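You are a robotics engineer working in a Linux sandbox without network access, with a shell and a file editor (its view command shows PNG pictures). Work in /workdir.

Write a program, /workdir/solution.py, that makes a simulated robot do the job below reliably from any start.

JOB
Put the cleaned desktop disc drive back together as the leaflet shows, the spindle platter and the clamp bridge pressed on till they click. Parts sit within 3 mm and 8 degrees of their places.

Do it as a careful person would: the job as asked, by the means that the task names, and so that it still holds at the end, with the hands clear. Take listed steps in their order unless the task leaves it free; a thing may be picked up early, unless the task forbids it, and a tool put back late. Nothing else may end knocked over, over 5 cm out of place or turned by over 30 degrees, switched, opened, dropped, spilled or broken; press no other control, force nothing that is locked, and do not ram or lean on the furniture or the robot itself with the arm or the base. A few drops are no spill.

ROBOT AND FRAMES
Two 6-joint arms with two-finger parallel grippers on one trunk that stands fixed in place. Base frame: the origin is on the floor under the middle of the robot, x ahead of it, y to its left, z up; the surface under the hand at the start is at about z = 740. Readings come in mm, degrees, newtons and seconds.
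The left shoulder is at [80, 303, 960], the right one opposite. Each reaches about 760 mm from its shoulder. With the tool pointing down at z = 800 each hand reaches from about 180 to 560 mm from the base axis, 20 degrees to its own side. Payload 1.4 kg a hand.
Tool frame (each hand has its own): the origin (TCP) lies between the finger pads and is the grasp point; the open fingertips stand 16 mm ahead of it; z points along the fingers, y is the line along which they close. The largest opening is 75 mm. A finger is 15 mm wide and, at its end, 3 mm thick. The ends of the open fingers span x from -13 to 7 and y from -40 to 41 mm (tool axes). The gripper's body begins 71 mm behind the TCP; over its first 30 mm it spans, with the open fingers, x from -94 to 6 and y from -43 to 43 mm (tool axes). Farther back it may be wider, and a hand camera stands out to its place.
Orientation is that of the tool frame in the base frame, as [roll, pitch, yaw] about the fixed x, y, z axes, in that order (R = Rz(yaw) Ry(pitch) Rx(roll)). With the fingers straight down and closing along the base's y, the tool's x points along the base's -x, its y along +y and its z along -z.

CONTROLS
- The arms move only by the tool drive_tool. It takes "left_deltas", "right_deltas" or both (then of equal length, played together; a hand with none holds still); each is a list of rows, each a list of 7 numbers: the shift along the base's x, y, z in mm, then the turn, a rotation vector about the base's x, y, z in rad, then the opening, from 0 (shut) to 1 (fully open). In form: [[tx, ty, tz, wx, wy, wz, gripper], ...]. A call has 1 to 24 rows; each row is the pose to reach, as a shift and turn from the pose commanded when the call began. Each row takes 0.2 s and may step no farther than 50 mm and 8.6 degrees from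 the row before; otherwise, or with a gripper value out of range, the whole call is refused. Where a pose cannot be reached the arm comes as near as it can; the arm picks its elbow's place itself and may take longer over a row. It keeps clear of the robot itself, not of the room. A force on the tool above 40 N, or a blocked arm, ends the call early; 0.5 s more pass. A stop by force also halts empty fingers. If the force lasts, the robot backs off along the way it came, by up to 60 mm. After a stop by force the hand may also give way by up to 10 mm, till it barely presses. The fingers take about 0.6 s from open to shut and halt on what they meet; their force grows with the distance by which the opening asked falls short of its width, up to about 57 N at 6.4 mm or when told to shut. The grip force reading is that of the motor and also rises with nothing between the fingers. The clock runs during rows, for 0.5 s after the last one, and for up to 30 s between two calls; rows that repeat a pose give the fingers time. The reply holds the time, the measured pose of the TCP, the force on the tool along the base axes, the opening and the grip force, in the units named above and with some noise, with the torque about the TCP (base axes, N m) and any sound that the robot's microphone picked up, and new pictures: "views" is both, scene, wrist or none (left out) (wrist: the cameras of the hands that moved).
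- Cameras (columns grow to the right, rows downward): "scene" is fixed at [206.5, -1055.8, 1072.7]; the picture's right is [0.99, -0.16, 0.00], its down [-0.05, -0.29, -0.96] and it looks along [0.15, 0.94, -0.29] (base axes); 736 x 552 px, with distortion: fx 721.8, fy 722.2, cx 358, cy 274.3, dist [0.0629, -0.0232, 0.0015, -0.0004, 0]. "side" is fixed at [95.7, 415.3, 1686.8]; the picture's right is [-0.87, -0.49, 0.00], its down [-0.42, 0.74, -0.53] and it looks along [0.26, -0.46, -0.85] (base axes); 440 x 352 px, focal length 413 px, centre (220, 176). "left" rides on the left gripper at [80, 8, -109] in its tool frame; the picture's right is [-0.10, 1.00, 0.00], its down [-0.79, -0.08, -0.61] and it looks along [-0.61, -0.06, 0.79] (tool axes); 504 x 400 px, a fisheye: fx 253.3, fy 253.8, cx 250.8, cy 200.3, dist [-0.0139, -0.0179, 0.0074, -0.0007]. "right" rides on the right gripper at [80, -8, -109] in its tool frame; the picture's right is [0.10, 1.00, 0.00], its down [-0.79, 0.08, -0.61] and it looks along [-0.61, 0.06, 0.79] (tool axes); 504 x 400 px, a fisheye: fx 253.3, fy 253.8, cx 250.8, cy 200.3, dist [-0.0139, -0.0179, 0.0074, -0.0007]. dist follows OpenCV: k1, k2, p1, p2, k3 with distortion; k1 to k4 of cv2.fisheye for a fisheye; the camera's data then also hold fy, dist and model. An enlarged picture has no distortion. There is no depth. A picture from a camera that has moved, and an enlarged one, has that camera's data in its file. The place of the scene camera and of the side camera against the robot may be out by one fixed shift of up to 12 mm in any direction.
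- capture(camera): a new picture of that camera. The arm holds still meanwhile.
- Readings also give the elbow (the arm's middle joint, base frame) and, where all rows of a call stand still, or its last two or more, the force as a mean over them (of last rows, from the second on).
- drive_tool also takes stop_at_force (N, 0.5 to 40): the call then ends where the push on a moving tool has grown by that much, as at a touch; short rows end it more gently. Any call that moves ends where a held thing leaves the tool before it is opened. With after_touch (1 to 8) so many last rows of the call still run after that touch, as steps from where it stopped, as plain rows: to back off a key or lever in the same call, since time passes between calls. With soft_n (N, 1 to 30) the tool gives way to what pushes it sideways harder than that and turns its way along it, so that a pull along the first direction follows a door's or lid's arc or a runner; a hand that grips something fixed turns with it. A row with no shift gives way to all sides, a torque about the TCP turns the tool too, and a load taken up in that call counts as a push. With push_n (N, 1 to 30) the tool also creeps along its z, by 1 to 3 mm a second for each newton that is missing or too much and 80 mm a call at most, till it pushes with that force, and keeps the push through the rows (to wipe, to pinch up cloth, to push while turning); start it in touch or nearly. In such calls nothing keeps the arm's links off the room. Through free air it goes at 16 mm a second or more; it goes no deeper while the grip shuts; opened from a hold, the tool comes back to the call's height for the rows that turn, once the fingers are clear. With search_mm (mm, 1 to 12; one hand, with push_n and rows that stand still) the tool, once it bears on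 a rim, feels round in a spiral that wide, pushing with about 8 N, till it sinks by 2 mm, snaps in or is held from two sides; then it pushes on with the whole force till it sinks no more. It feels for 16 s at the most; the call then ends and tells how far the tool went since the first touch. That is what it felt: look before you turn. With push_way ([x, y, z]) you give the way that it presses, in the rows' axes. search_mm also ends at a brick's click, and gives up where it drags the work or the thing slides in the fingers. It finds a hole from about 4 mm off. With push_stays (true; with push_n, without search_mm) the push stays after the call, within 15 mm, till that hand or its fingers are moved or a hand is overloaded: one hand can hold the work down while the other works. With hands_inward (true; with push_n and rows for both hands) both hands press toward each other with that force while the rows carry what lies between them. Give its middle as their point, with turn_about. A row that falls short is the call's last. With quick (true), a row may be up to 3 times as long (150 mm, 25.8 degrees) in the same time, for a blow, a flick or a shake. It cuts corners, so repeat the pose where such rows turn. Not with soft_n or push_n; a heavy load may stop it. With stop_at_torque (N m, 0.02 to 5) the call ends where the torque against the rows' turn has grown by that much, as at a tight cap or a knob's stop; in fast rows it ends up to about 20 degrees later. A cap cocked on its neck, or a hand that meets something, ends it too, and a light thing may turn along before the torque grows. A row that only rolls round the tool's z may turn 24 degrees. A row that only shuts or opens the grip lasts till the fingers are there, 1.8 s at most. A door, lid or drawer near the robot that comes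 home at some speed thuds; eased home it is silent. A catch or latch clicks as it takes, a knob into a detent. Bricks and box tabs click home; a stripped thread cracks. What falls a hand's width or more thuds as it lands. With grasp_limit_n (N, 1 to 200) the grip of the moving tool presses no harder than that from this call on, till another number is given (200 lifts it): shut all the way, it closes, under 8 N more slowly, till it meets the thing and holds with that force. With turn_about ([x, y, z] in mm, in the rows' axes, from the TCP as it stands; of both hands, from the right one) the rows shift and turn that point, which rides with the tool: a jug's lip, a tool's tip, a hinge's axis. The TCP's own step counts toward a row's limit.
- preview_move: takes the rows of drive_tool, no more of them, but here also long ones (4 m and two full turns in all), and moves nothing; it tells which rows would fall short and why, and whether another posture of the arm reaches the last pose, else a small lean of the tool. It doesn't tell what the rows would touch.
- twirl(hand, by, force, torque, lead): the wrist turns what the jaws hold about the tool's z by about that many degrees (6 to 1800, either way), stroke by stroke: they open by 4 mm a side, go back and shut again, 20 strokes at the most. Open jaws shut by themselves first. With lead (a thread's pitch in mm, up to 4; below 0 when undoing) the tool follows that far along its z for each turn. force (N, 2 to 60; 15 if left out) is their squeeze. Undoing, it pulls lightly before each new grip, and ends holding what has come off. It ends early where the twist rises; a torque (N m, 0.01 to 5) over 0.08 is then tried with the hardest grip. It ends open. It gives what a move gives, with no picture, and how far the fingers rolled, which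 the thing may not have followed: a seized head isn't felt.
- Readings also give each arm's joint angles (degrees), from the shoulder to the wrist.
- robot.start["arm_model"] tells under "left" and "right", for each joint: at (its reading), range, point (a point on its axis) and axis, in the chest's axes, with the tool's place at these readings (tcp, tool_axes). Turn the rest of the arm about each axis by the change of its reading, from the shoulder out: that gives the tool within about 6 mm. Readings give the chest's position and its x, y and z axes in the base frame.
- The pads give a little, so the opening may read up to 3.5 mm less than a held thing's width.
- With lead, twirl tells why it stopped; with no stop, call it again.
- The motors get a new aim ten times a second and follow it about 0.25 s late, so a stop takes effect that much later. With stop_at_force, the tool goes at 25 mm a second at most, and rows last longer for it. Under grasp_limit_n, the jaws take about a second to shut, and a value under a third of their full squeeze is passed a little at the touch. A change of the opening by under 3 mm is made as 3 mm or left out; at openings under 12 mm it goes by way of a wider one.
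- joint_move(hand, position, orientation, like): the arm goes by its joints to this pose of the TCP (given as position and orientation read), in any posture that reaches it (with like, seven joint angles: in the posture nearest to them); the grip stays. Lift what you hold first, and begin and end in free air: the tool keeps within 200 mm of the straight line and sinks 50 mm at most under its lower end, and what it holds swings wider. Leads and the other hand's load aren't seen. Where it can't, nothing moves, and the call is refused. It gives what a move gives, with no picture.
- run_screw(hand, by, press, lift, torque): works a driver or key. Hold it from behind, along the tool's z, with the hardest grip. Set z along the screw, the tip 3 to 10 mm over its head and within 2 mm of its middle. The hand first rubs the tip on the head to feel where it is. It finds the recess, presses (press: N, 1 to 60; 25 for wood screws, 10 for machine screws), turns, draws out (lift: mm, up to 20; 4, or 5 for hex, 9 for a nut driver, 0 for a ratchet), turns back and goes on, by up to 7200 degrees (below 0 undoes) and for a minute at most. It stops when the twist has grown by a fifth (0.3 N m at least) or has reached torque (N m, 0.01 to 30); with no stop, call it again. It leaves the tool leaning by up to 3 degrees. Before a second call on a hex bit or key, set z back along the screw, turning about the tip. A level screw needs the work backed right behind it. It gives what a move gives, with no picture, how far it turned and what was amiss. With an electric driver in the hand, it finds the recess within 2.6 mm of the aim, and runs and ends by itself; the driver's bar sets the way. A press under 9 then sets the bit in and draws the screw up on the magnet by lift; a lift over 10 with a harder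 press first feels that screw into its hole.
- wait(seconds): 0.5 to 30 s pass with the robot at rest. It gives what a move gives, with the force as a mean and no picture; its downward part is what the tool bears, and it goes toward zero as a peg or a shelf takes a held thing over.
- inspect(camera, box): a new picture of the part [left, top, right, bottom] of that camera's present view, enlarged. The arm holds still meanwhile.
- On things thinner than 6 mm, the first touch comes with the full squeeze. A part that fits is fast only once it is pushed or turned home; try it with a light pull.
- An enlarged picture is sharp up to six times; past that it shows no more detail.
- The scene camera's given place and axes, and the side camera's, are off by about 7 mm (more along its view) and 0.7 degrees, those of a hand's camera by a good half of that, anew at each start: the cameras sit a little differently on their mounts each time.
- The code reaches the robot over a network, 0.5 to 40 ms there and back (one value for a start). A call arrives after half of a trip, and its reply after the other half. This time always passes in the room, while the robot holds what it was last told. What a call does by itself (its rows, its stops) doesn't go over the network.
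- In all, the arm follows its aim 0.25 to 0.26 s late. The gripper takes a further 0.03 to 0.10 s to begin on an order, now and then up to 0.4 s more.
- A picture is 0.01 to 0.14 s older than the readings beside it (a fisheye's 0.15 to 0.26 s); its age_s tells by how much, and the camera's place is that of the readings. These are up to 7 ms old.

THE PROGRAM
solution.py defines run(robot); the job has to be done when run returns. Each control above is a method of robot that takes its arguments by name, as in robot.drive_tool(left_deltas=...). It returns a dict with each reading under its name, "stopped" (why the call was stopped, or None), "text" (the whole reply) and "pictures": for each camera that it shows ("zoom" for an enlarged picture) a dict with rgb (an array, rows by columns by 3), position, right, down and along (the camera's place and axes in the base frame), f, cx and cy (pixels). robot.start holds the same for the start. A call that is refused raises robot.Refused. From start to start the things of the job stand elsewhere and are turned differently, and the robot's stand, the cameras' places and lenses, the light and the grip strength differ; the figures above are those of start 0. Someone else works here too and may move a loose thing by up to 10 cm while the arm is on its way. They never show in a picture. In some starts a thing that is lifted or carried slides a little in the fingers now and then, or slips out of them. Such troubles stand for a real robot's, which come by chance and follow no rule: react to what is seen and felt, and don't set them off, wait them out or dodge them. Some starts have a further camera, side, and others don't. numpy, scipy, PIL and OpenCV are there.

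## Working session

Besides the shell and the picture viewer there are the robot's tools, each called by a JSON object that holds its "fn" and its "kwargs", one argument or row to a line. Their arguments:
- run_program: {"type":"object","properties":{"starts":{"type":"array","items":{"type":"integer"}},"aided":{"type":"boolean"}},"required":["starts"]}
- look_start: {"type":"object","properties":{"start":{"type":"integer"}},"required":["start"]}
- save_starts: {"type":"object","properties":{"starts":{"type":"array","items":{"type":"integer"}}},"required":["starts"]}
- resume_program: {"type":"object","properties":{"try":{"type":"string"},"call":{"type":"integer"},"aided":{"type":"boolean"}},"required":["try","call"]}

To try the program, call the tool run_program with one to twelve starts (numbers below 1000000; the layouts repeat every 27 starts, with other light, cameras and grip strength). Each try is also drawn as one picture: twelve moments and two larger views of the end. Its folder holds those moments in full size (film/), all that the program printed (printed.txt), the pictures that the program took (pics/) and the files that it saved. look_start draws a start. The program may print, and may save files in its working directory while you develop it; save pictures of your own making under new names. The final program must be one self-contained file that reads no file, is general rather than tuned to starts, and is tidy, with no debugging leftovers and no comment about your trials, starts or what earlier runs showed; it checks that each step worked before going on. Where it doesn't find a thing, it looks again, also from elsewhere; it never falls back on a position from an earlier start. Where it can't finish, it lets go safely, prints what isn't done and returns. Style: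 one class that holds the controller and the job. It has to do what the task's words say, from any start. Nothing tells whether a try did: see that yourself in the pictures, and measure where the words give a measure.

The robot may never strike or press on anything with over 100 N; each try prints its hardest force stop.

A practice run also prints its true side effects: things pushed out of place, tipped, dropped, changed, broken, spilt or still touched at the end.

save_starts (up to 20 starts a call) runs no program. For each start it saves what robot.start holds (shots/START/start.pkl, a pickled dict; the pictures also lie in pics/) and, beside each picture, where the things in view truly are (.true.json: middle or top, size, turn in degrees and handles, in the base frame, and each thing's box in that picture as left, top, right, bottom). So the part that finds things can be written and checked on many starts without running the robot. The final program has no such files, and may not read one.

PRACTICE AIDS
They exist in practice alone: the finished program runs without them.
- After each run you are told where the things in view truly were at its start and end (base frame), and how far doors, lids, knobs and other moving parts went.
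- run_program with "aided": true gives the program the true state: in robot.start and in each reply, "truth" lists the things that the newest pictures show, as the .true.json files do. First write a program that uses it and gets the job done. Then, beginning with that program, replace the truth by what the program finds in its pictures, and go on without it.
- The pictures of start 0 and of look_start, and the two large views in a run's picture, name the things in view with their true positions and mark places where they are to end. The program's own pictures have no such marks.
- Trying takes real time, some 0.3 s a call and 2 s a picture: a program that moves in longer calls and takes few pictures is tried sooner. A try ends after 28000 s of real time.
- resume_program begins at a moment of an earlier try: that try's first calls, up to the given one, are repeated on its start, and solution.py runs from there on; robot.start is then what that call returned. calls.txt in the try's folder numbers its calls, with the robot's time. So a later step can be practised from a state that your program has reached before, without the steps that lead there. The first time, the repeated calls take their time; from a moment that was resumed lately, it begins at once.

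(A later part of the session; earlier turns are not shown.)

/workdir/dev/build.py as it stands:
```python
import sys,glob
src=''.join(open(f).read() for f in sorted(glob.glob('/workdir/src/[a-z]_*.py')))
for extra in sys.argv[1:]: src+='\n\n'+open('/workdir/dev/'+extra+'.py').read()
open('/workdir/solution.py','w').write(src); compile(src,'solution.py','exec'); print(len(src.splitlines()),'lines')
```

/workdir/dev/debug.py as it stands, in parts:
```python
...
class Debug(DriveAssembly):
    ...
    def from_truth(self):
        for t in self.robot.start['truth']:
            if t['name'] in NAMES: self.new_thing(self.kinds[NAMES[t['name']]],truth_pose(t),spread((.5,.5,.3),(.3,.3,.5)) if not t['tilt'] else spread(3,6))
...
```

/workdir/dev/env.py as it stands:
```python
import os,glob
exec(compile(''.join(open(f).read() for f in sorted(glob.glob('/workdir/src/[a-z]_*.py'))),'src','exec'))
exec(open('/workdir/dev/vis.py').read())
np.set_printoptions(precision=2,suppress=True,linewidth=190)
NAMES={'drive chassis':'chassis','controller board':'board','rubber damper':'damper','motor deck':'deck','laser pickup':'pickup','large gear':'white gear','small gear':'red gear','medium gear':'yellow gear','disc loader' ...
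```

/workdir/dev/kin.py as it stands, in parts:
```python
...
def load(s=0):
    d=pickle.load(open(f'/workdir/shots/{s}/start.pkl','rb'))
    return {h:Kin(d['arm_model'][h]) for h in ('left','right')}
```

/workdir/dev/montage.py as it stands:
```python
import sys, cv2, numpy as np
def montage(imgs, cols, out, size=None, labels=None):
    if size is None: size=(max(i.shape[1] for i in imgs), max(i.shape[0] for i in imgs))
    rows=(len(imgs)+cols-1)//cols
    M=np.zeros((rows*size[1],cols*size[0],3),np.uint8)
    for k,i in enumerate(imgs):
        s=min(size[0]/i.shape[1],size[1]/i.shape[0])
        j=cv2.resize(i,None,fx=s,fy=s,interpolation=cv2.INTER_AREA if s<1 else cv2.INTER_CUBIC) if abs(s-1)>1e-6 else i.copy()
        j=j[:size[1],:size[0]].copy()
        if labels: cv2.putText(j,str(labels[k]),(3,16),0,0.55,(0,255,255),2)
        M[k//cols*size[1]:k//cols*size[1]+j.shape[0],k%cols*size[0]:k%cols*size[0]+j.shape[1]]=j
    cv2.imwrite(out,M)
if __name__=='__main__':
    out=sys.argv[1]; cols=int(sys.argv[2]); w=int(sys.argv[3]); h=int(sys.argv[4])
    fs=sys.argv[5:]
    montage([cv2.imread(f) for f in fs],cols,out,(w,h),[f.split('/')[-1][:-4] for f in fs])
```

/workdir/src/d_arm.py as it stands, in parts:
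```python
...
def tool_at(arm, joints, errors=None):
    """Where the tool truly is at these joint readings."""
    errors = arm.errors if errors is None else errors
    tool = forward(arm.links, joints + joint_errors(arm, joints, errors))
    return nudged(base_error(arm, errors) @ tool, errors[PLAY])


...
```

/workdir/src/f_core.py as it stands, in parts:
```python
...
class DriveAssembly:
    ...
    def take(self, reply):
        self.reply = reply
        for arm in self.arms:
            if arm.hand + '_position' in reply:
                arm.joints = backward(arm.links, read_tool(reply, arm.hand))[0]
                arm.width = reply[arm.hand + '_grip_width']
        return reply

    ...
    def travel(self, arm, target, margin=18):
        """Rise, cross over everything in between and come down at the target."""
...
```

View /workdir/view/a.png

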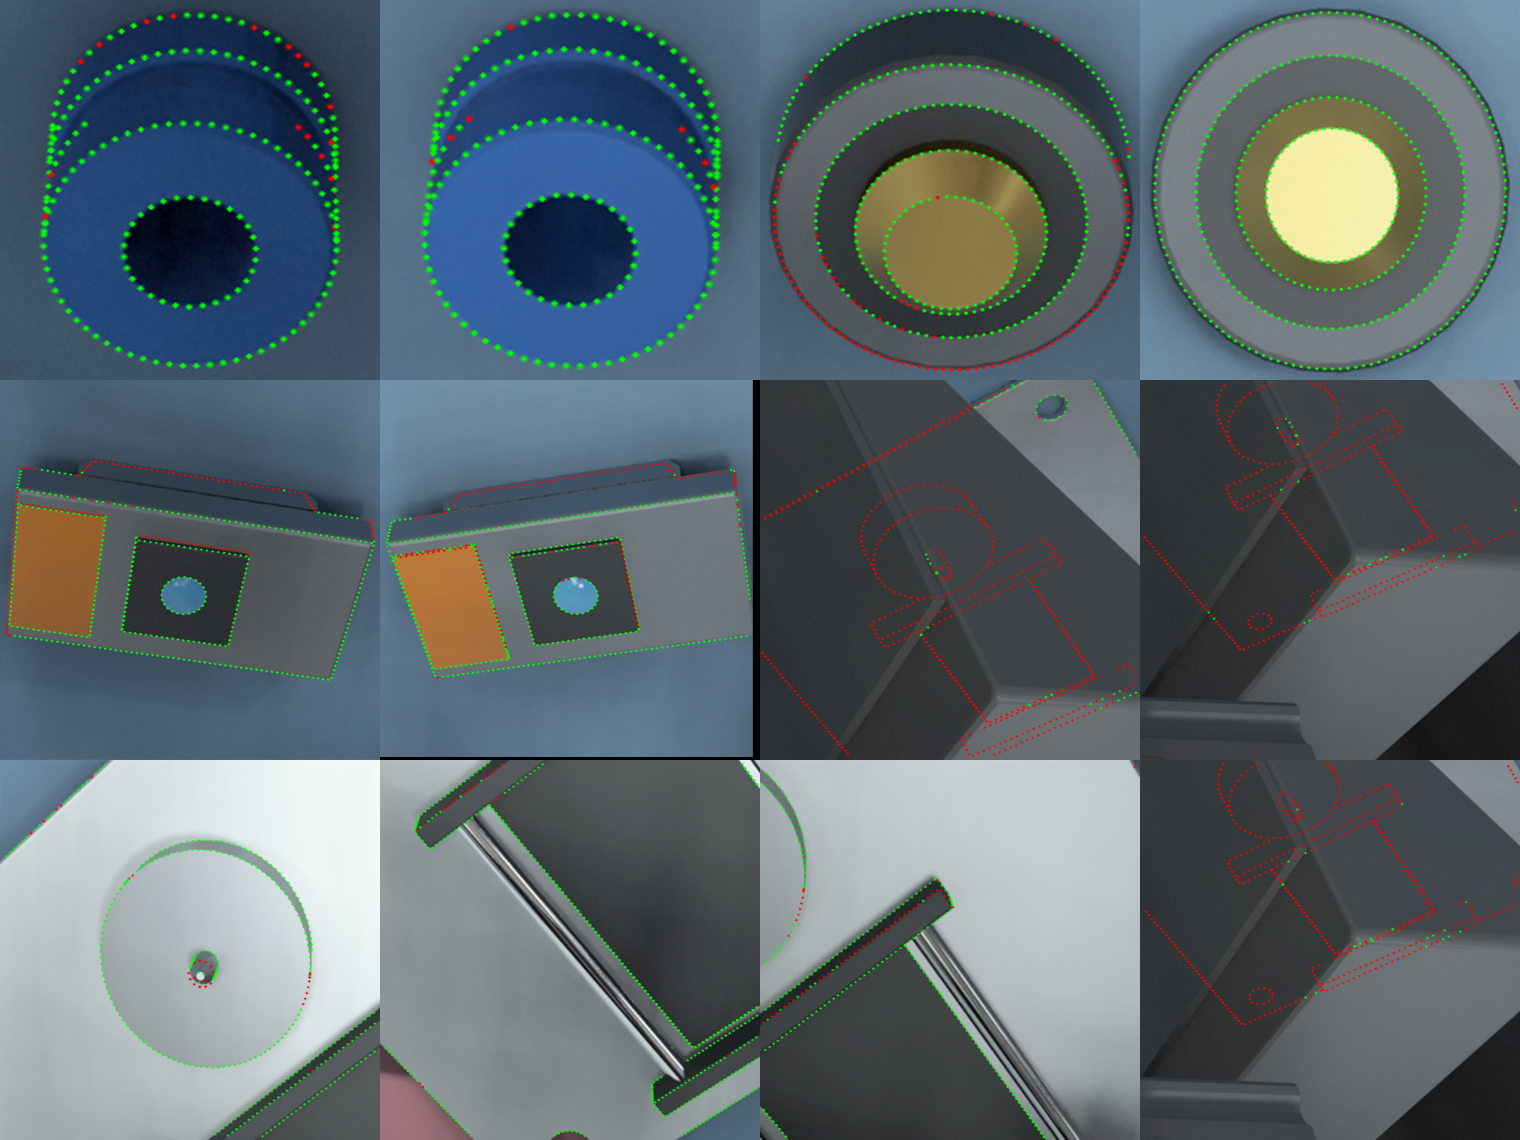

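```bash
cd /workdir; export OMP_NUM_THREADS=1 OPENBLAS_NUM_THREADS=1; cat > /tmp/t.py <<'E'
exec(open('/workdir/dev/env.py').read())
L=pickle.load(open('runs/015_start2/fits.pkl','rb'))
for e in L:
    if e['name']=='deck': print(e['n'],np.degrees(e['joints']),e['match'],e['expected'][:3,3],e['tool'][:3,3])
E
python3 /tmp/t.py; ls runs/015_start2/*.jpg | head -30 | xargs -n1 basename | tr '\n' ' '; ls runs/015_start2/film; grep -n -i -E "stop|short|refus" runs/015_start2/calls.txt | head
```

```text
14 [-39.17  60.42  54.04  63.1   78.73  88.84] 0.8321055377247999 [132.11  89.44 250.46] [  0.52   0.55 129.53]
15 [-39.17  60.42  54.04  63.1   78.73  88.84] 0.8200635852141465 [130.76  90.09 251.37] [  0.52   0.55 129.54]
16 [-39.17  60.42  54.05  63.09  78.73  88.85] 0.8379299722340096 [130.81  90.17 251.35] [  0.52   0.55 129.54]
17 [-39.17  60.42  54.05  63.09  78.73  88.85] 0.8234828955429194 [130.83  90.1  251.49] [  0.52   0.55 129.54]
f001_fingers.jpg f002_chassis.jpg f003_chassis.jpg f004_chassis.jpg f005_chassis.jpg f006_chassis.jpg f007_chassis.jpg f008_chassis.jpg f009_chassis.jpg f010_chassis.jpg f011_chassis.jpg f012_chassis.jpg f013_chassis.jpg f014_deck.jpg f015_deck.jpg f016_deck.jpg f017_deck.jpg f018_board.jpg f019_board.jpg f020_damper.jpg f021_damper.jpg f022_damper.jpg f023_damper.jpg f024_yellowgear.jpg f025_yellowgear.jpg f026_yellowgear.jpg f027_yellowgear.jpg f028_redgear.jpg f029_redgear.jpg f030_redgear.jpg 00_0s.png
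01_6s.png
02_11s.png
03_17s.png
04_23s.png
05_29s.png
06_46s.png
07_56s.png
08_62s.png
09_71s.png
10_76s.png
11_80s.png
```

View /workdir/runs/015_start2/film.png

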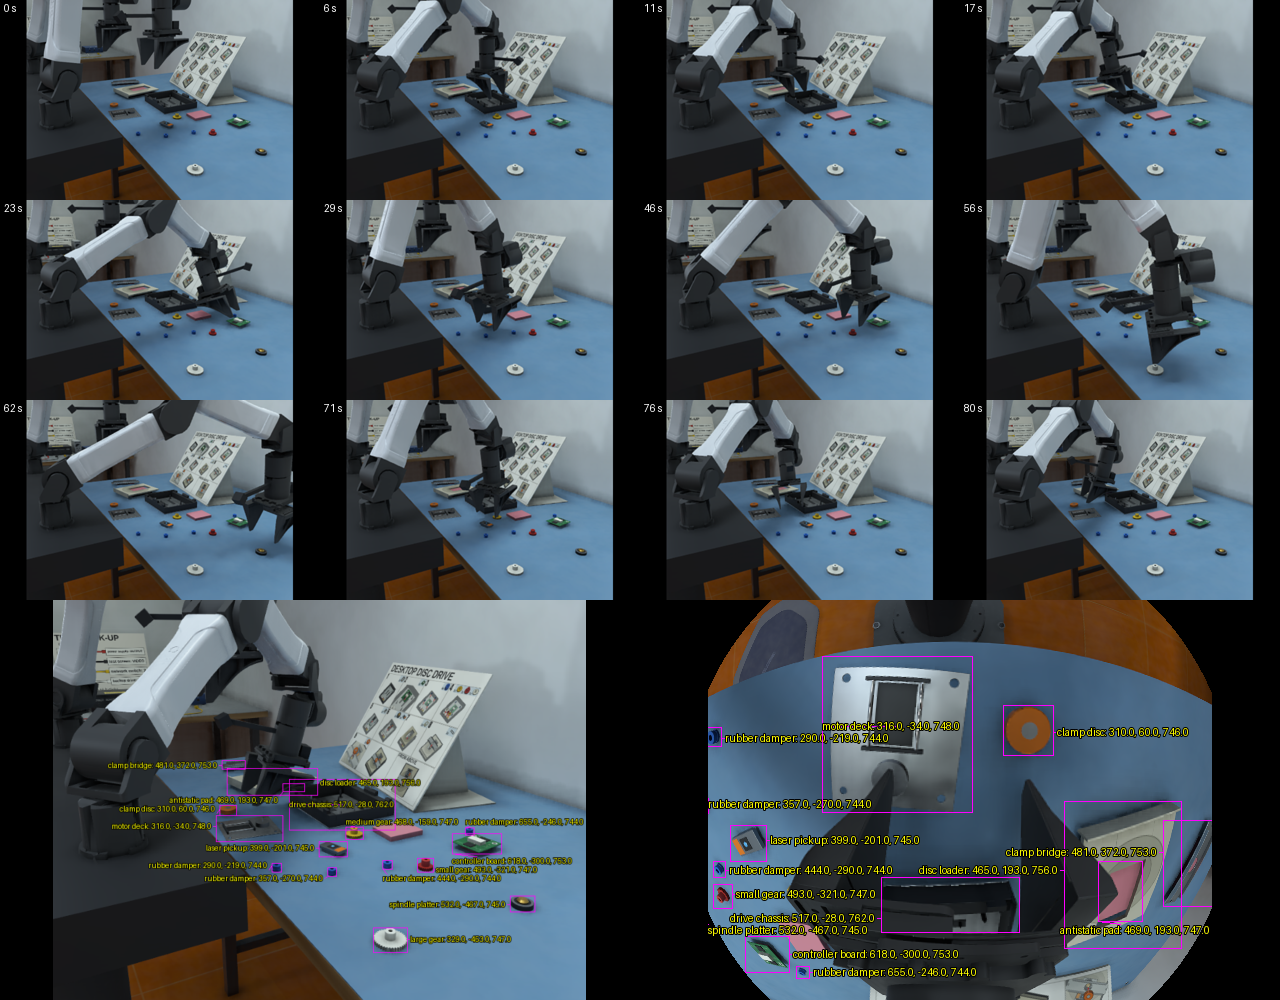

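```bash
cd /workdir; export OMP_NUM_THREADS=1 OPENBLAS_NUM_THREADS=1; sed -n 30,62p runs/015_start2/calls.txt | tr '\n' ';'; cat > dev/x7.py <<'E'
def run(robot):
    j=Debug(robot) if 'arm_model' in robot.start else None
    r=robot.drive_tool(right_deltas=[[0,0,1,0,0,0,1]]); print(r['text'])
    r=robot.drive_tool(right_deltas=[[0,0,20,0,0,0,1],[-20,0,40,0,0,0,1]]); print(r['text'])
E
python3 dev/build.py debug x7
```

```text
30 14.3 s drive_tool;31 14.3 s inspect;32 14.5 s inspect;33 14.7 s inspect;34 15.6 s drive_tool;35 15.6 s inspect;36 15.9 s inspect;37 16.0 s inspect;38 16.9 s drive_tool;39 16.9 s inspect;40 17.0 s inspect;41 17.1 s inspect;42 17.1 s inspect;43 17.1 s inspect;44 17.2 s inspect;45 17.2 s inspect;46 18.1 s drive_tool;47 18.2 s inspect;48 18.2 s inspect;49 18.3 s inspect;50 18.3 s inspect;51 18.3 s inspect;52 18.4 s inspect;53 18.4 s inspect;54 23.3 s drive_tool;55 23.4 s inspect;56 23.4 s inspect;57 23.5 s inspect;58 23.5 s inspect;59 28.9 s drive_tool;60 29.6 s drive_tool;61 29.6 s inspect;62 29.7 s inspect;1165 lines
```

```bash
cd /workdir; export OMP_NUM_THREADS=1 OPENBLAS_NUM_THREADS=1; cat > dev/x7.py <<'E'
def run(robot):
    j=Debug(robot); j.from_truth(); Debug.verbose=False; arm=j.arms[1]; take=j.take
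    def t(r):
        if r['stopped']: print('STOP',r['stopped'],'|',[l for l in r['text'].split('\n') if not l.startswith(('left','right','chest','t:'))])
        return take(r)
    j.take=t
    for q in ([-39.17,60.42,54.04,63.1,78.73,88.84],[-40,40,90,50,90,90],[-55,40,90,50,90,100],[-55,30,110,40,90,0],[-65,30,100,50,90,-40],[-65,50,60,70,90,-40],[-65,50,60,70,90,100]):
        T=tool_at(arm,np.radians(q)); T[2,3]=max(T[2,3],830); ok=j.travel(arm,T); print(q,T[:3,3],ok,np.degrees(arm.joints),j.reply['t'])
    print(j.reply['text'])
E
python3 dev/build.py debug x7
```

```text
1170 lines
```

{"fn": "run_program", "kwargs": {
  "starts": [2],
  "aided": true
}}

```text
start 2: the program ran to its end; ended at 13 s after 8 calls; force stops 0; side effects: none; picture: runs/017_start2/film.png
truly, at the start (base frame, mm): drive chassis middle [517.0, -28.0, 762.0], turned -1.0 degrees; controller board middle [618.0, -300.0, 753.0], turned -82.0 degrees; rubber damper middle [290.0, -219.0, 744.0], turned 95.0 degrees; rubber damper middle [444.0, -290.0, 744.0], turned 43.0 degrees; rubber damper middle [357.0, -270.0, 744.0], turned -159.0 degrees; rubber damper middle [655.0, -246.0, 744.0], turned -172.0 degrees; motor deck middle [316.0, -34.0, 748.0], turned 83.0 degrees; laser pickup middle [399.0, -201.0, 745.0], turned -74.0 degrees; large gear middle [329.0, -453.0, 747.0], turned 16.0 degrees; small gear middle [493.0, -321.0, 747.0], turned -143.0 degrees; medium gear middle [468.0, -159.0, 747.0], turned 115.0 degrees; disc loader middle [465.0, 193.0, 756.0], turned -80.0 degrees; clamp disc middle [310.0, 60.0, 746.0], turned -104.0 degrees; spindle platter middle [532.0, -467.0, 745.0], turned -29.0 degrees; clamp bridge middle [481.0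, 372.0, 753.0], turned -13.0 degrees; antistatic pad middle [543.0, -185.0, 745.0], turned -90.0 degrees
truly, at the end (base frame, mm): drive chassis middle [517.0, -28.0, 762.0], turned -1.0 degrees; controller board middle [618.0, -300.0, 753.0], turned -82.0 degrees; rubber damper middle [290.0, -219.0, 744.0], turned 95.0 degrees; rubber damper middle [444.0, -290.0, 744.0], turned 43.0 degrees; rubber damper middle [357.0, -270.0, 744.0], turned -159.0 degrees; rubber damper middle [655.0, -246.0, 744.0], turned -172.0 degrees; motor deck middle [316.0, -34.0, 748.0], turned 83.0 degrees; laser pickup middle [399.0, -201.0, 745.0], turned -74.0 degrees; large gear middle [329.0, -453.0, 747.0], turned 16.0 degrees; small gear middle [493.0, -321.0, 747.0], turned -143.0 degrees; medium gear middle [468.0, -159.0, 747.0], turned 115.0 degrees; disc loader middle [465.0, 193.0, 756.0], turned -80.0 degrees; clamp disc middle [310.0, 60.0, 746.0], turned -104.0 degrees; spindle platter middle [532.0, -467.0, 745.0], turned -29.0 degrees; clamp bridge middle [481.0, 372.0, 753.0], turned -13.0 degrees; antistatic pad middle [543.0, -185.0, 745.0], turned -90.0 degrees
[-39.17, 60.42, 54.04, 63.1, 78.73, 88.84] [500.5 -38.8 830. ] True [-38.2  58.3  54.4  64.7  79.2  85.1] 7.1
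[-40, 40, 90, 50, 90, 90] [407.1 -66.3 830. ] True [-38.2  58.2  54.6  64.6  79.2  85.1] 8.0
[-55, 40, 90, 50, 90, 100] [338.7  22.2 830. ] True [-38.2  58.2  54.6  64.6  79.2  85.1] 8.9
[-55, 30, 110, 40, 90, 0] [238.8 -44.8 830. ] True [-38.2  58.2  54.6  64.6  79.2  85.1] 9.8
[-65, 30, 100, 50, 90, -40] [180.1  24.3 836.8] True [-38.2  58.2  54.6  64.6  79.2  85.1] 10.8
[-65, 50, 60, 70, 90, -40] [220.2 110.2 862. ] True [-38.2  58.3  54.5  64.6  79.2  85.1] 11.7
[-65, 50, 60, 70, 90, 100] [302.6 117.3 862. ] True [-38.2  58.3  54.5  64.6  79.2  85.1] 12.6
t: 12.6
left_position: [270.1, 44.0, 986.1]
left_orientation: [-179.9, 0.3, 179.9]
left_wrist_force: [-0.1, 0.2, -0.7]
left_ft_torque: [0.01, -0.03, 0.01]
left_grip_width: 75.0
left_grasp_force: 0.0
left_joint angles: [45.3, 19.5, 0.0, 80.3, 79.9, 90.2, 45.2]
left_elbow: [136.1, 223.0, 1209.0]
right_position: [499.4, -49.0, 830.3]
right_orientation: [-176.4, -10.5, -57.3]
right_wrist_force: [-0.4, -1.4, 0.1]
right_ft_torque: [0.0, 0.0, -0.01]
right_grip_width: 75.0
right_grasp_force: 0.1
right_joint angles: [38.2, 58.3, 0.0, 54.4, 64.7, 100.8, -85.1]
right_elbow: [252.0, -149.0, 1099.0]
right hand out of reach, approached as far as the arm can: row 2 (row 2: the arm would meet the other arm; short by 23.0 mm and 4.0 degrees)
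right joints allow a turn about the tool's z of: [50.0, 0.0]
chest position: [0.2, 0.1, 960.0]
chest axes: [[1.0, 0.0, 0.0], [0.0, 1.0, 0.0], [0.0, 0.0, 1.0]]
```

```bash
cd /workdir; export OMP_NUM_THREADS=1 OPENBLAS_NUM_THREADS=1
python3 - <<'E'
import pickle,numpy as np
P=[]
for s in range(27):
    st=pickle.load(open(f'shots/{s}/start.pkl','rb')); print(s,np.round(st['left_position']),np.round(st['left_orientation']),np.round(st['right_position']),np.round(st['right_orientation']))
print(st['arm_model']['left']['range'],st['arm_model']['right']['range'])
print({k:v for k,v in st['pictures']['left'].items() if k!='rgb'})
E
python3 dev/montage.py view/a.png 4 480 381 shots/{0,5,8,11,13,17,22,25,28,31,34,38}/pics/000_right.png
```

```text
0 [315. 348. 956.] [ 179.   -0. -180.] [ 314. -326.  962.] [ 180.    0. -180.]
1 [308. 378. 960.] [ 179.   -0. -180.] [ 351. -368.  962.] [ 180.   -0. -180.]
2 [270.  44. 986.] [-180.    0.  180.] [ 331. -215.  962.] [180.  -0. 180.]
3 [281. 433. 995.] [ 179.   -0. -180.] [ 367. -238.  960.] [180.   0. 180.]
4 [ 310.  125. 1005.] [180.   0. 180.] [ 274. -449.  961.] [-179.   -0.  180.]
5 [301. 144. 999.] [-180.   -0.  180.] [320. -94. 962.] [-180.    0. -180.]
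6 [303. 389. 960.] [179.  -1. 180.] [ 304. -251.  962.] [ 180.   -0. -180.]
7 [269.  56. 996.] [180.   0. 180.] [ 318. -234. 1000.] [180.  -0. 180.]
8 [343. 354. 962.] [180.  -0. 180.] [ 308. -378.  957.] [-179.   -0.  180.]
9 [276. 440. 981.] [ 179.    0. -180.] [ 342. -198.  960.] [-180.   -0. -180.]
10 [300. 398. 959.] [ 179.   -0. -180.] [ 348. -290.  962.] [180.   0. 180.]
11 [309. 125. 962.] [-179.    0.  180.] [ 244. -484. 1007.] [-179.    0.  180.]
12 [273.  14. 962.] [-180.    0.  180.] [ 273. -284. 1026.] [180.   0. 180.]
13 [268.  50. 963.] [-179.    0.  180.] [ 370. -268.  960.] [180.   0. 180.]
14 [ 280.  185. 1011.] [-180.    0.  180.] [ 286. -425. 1012.] [-179.   -0.  180.]
15 [ 301.  147. 1001.] [-180.    0. -180.] [ 271. -447.  958.] [-179.   -0.  180.]
16 [297. 153. 987.] [-180.   -0.  180.] [ 283. -435.  993.] [-179.    0.  180.]
17 [325.  84. 961.] [180.   0. 180.] [ 328. -220.  962.] [180.   0. 180.]
18 [310. 366. 960.] [ 180.   -0. -180.] [ 305. -387. 1026.] [ 180.    0. -180.]
19 [321. 235. 960.] [-180.    1. -180.] [ 284. -426.  958.] [-179.   -0.  180.]
20 [321.  94. 961.] [-179.    0.  180.] [ 333. -207.  961.] [-180.   -1.  180.]
21 [310. 370. 958.] [ 179.   -0. -180.] [ 181. -534.  961.] [-179.   -0.  180.]
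22 [344. 194. 962.] [-180.   -0. -180.] [ 312. -115.  962.] [ 180.   -0. -180.]
23 [296. 155. 992.] [-180.    0.  180.] [ 287. -428.  984.] [-179.    0.  180.]
24 [335. 212. 962.] [180.   0. 180.] [ 280. -436.  957.] [-179.   -1.  180.]
25 [269.  45. 963.] [-180.   -0.  180.] [ 310. -244.  962.] [ 180.    0. -180.]
26 [324.  88. 961.] [180.   0. 180.] [ 340. -200.  961.] [180.  -0. 180.]
[[-148.0, 173.0], [-88.0, 118.0], [0.0, 0.0], [2.0, 175.0], [-88.0, 88.0], [2.0, 178.0], [-118.0, 118.0]] [[-148.0, 173.0], [-88.0, 118.0], [0.0, 0.0], [2.0, 175.0], [-88.0, 88.0], [2.0, 178.0], [-118.0, 118.0]]
{'position': array([ 244.2,   95.2, 1070.4]), 'right': array([0.0975, 0.9952, 0.002 ]), 'down': array([ 0.785 , -0.0781,  0.6146]), 'along': array([ 0.6118, -0.0584, -0.7889]), 'f': 253.3, 'cx': 250.8, 'cy': 200.3, 'fy': 253.8, 'dist': array([-0.0139, -0.0179,  0.0074, -0.0007]), 'model': 'fisheye', 'age_s': 0.189}
```

```bash
cd /workdir; wc -l src/*.py dev/*.py
```

```text
   202 src/a_geom.py
   161 src/b_parts.py
   191 src/c_fit.py
   132 src/d_arm.py
    89 src/e_space.py
   219 src/f_core.py
   131 src/g_plan.py
    15 dev/arm1.py
    39 dev/arm2.py
    46 dev/base.py
     4 dev/build.py
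    39 dev/cal2.py
    19 dev/cal3.py
    40 dev/calib.py
    28 dev/camerr.py
    21 dev/close.py
    32 dev/debug.py
     5 dev/env.py
    12 dev/fr.py
    11 dev/h1.py
    13 dev/h2.py
    43 dev/h3.py
    10 dev/id1.py
    13 dev/id2.py
    24 dev/id3.py
    16 dev/id4.py
    32 dev/kin.py
     9 dev/models0.py
    16 dev/montage.py
     6 dev/off.py
     8 dev/p1.py
    16 dev/plot.py
    65 dev/pmodels.py
    11 dev/t1.py
    14 dev/t2.py
     9 dev/t3.py
    10 dev/t4.py
    10 dev/t5.py
    41 dev/tri.py
     7 dev/truth.py
    32 dev/vis.py
    31 dev/x1.py
    16 dev/x2.py
    50 dev/x3.py
    30 dev/x4.py
    30 dev/x5.py
    26 dev/x6.py
     9 dev/x7.py
  2033 total
```

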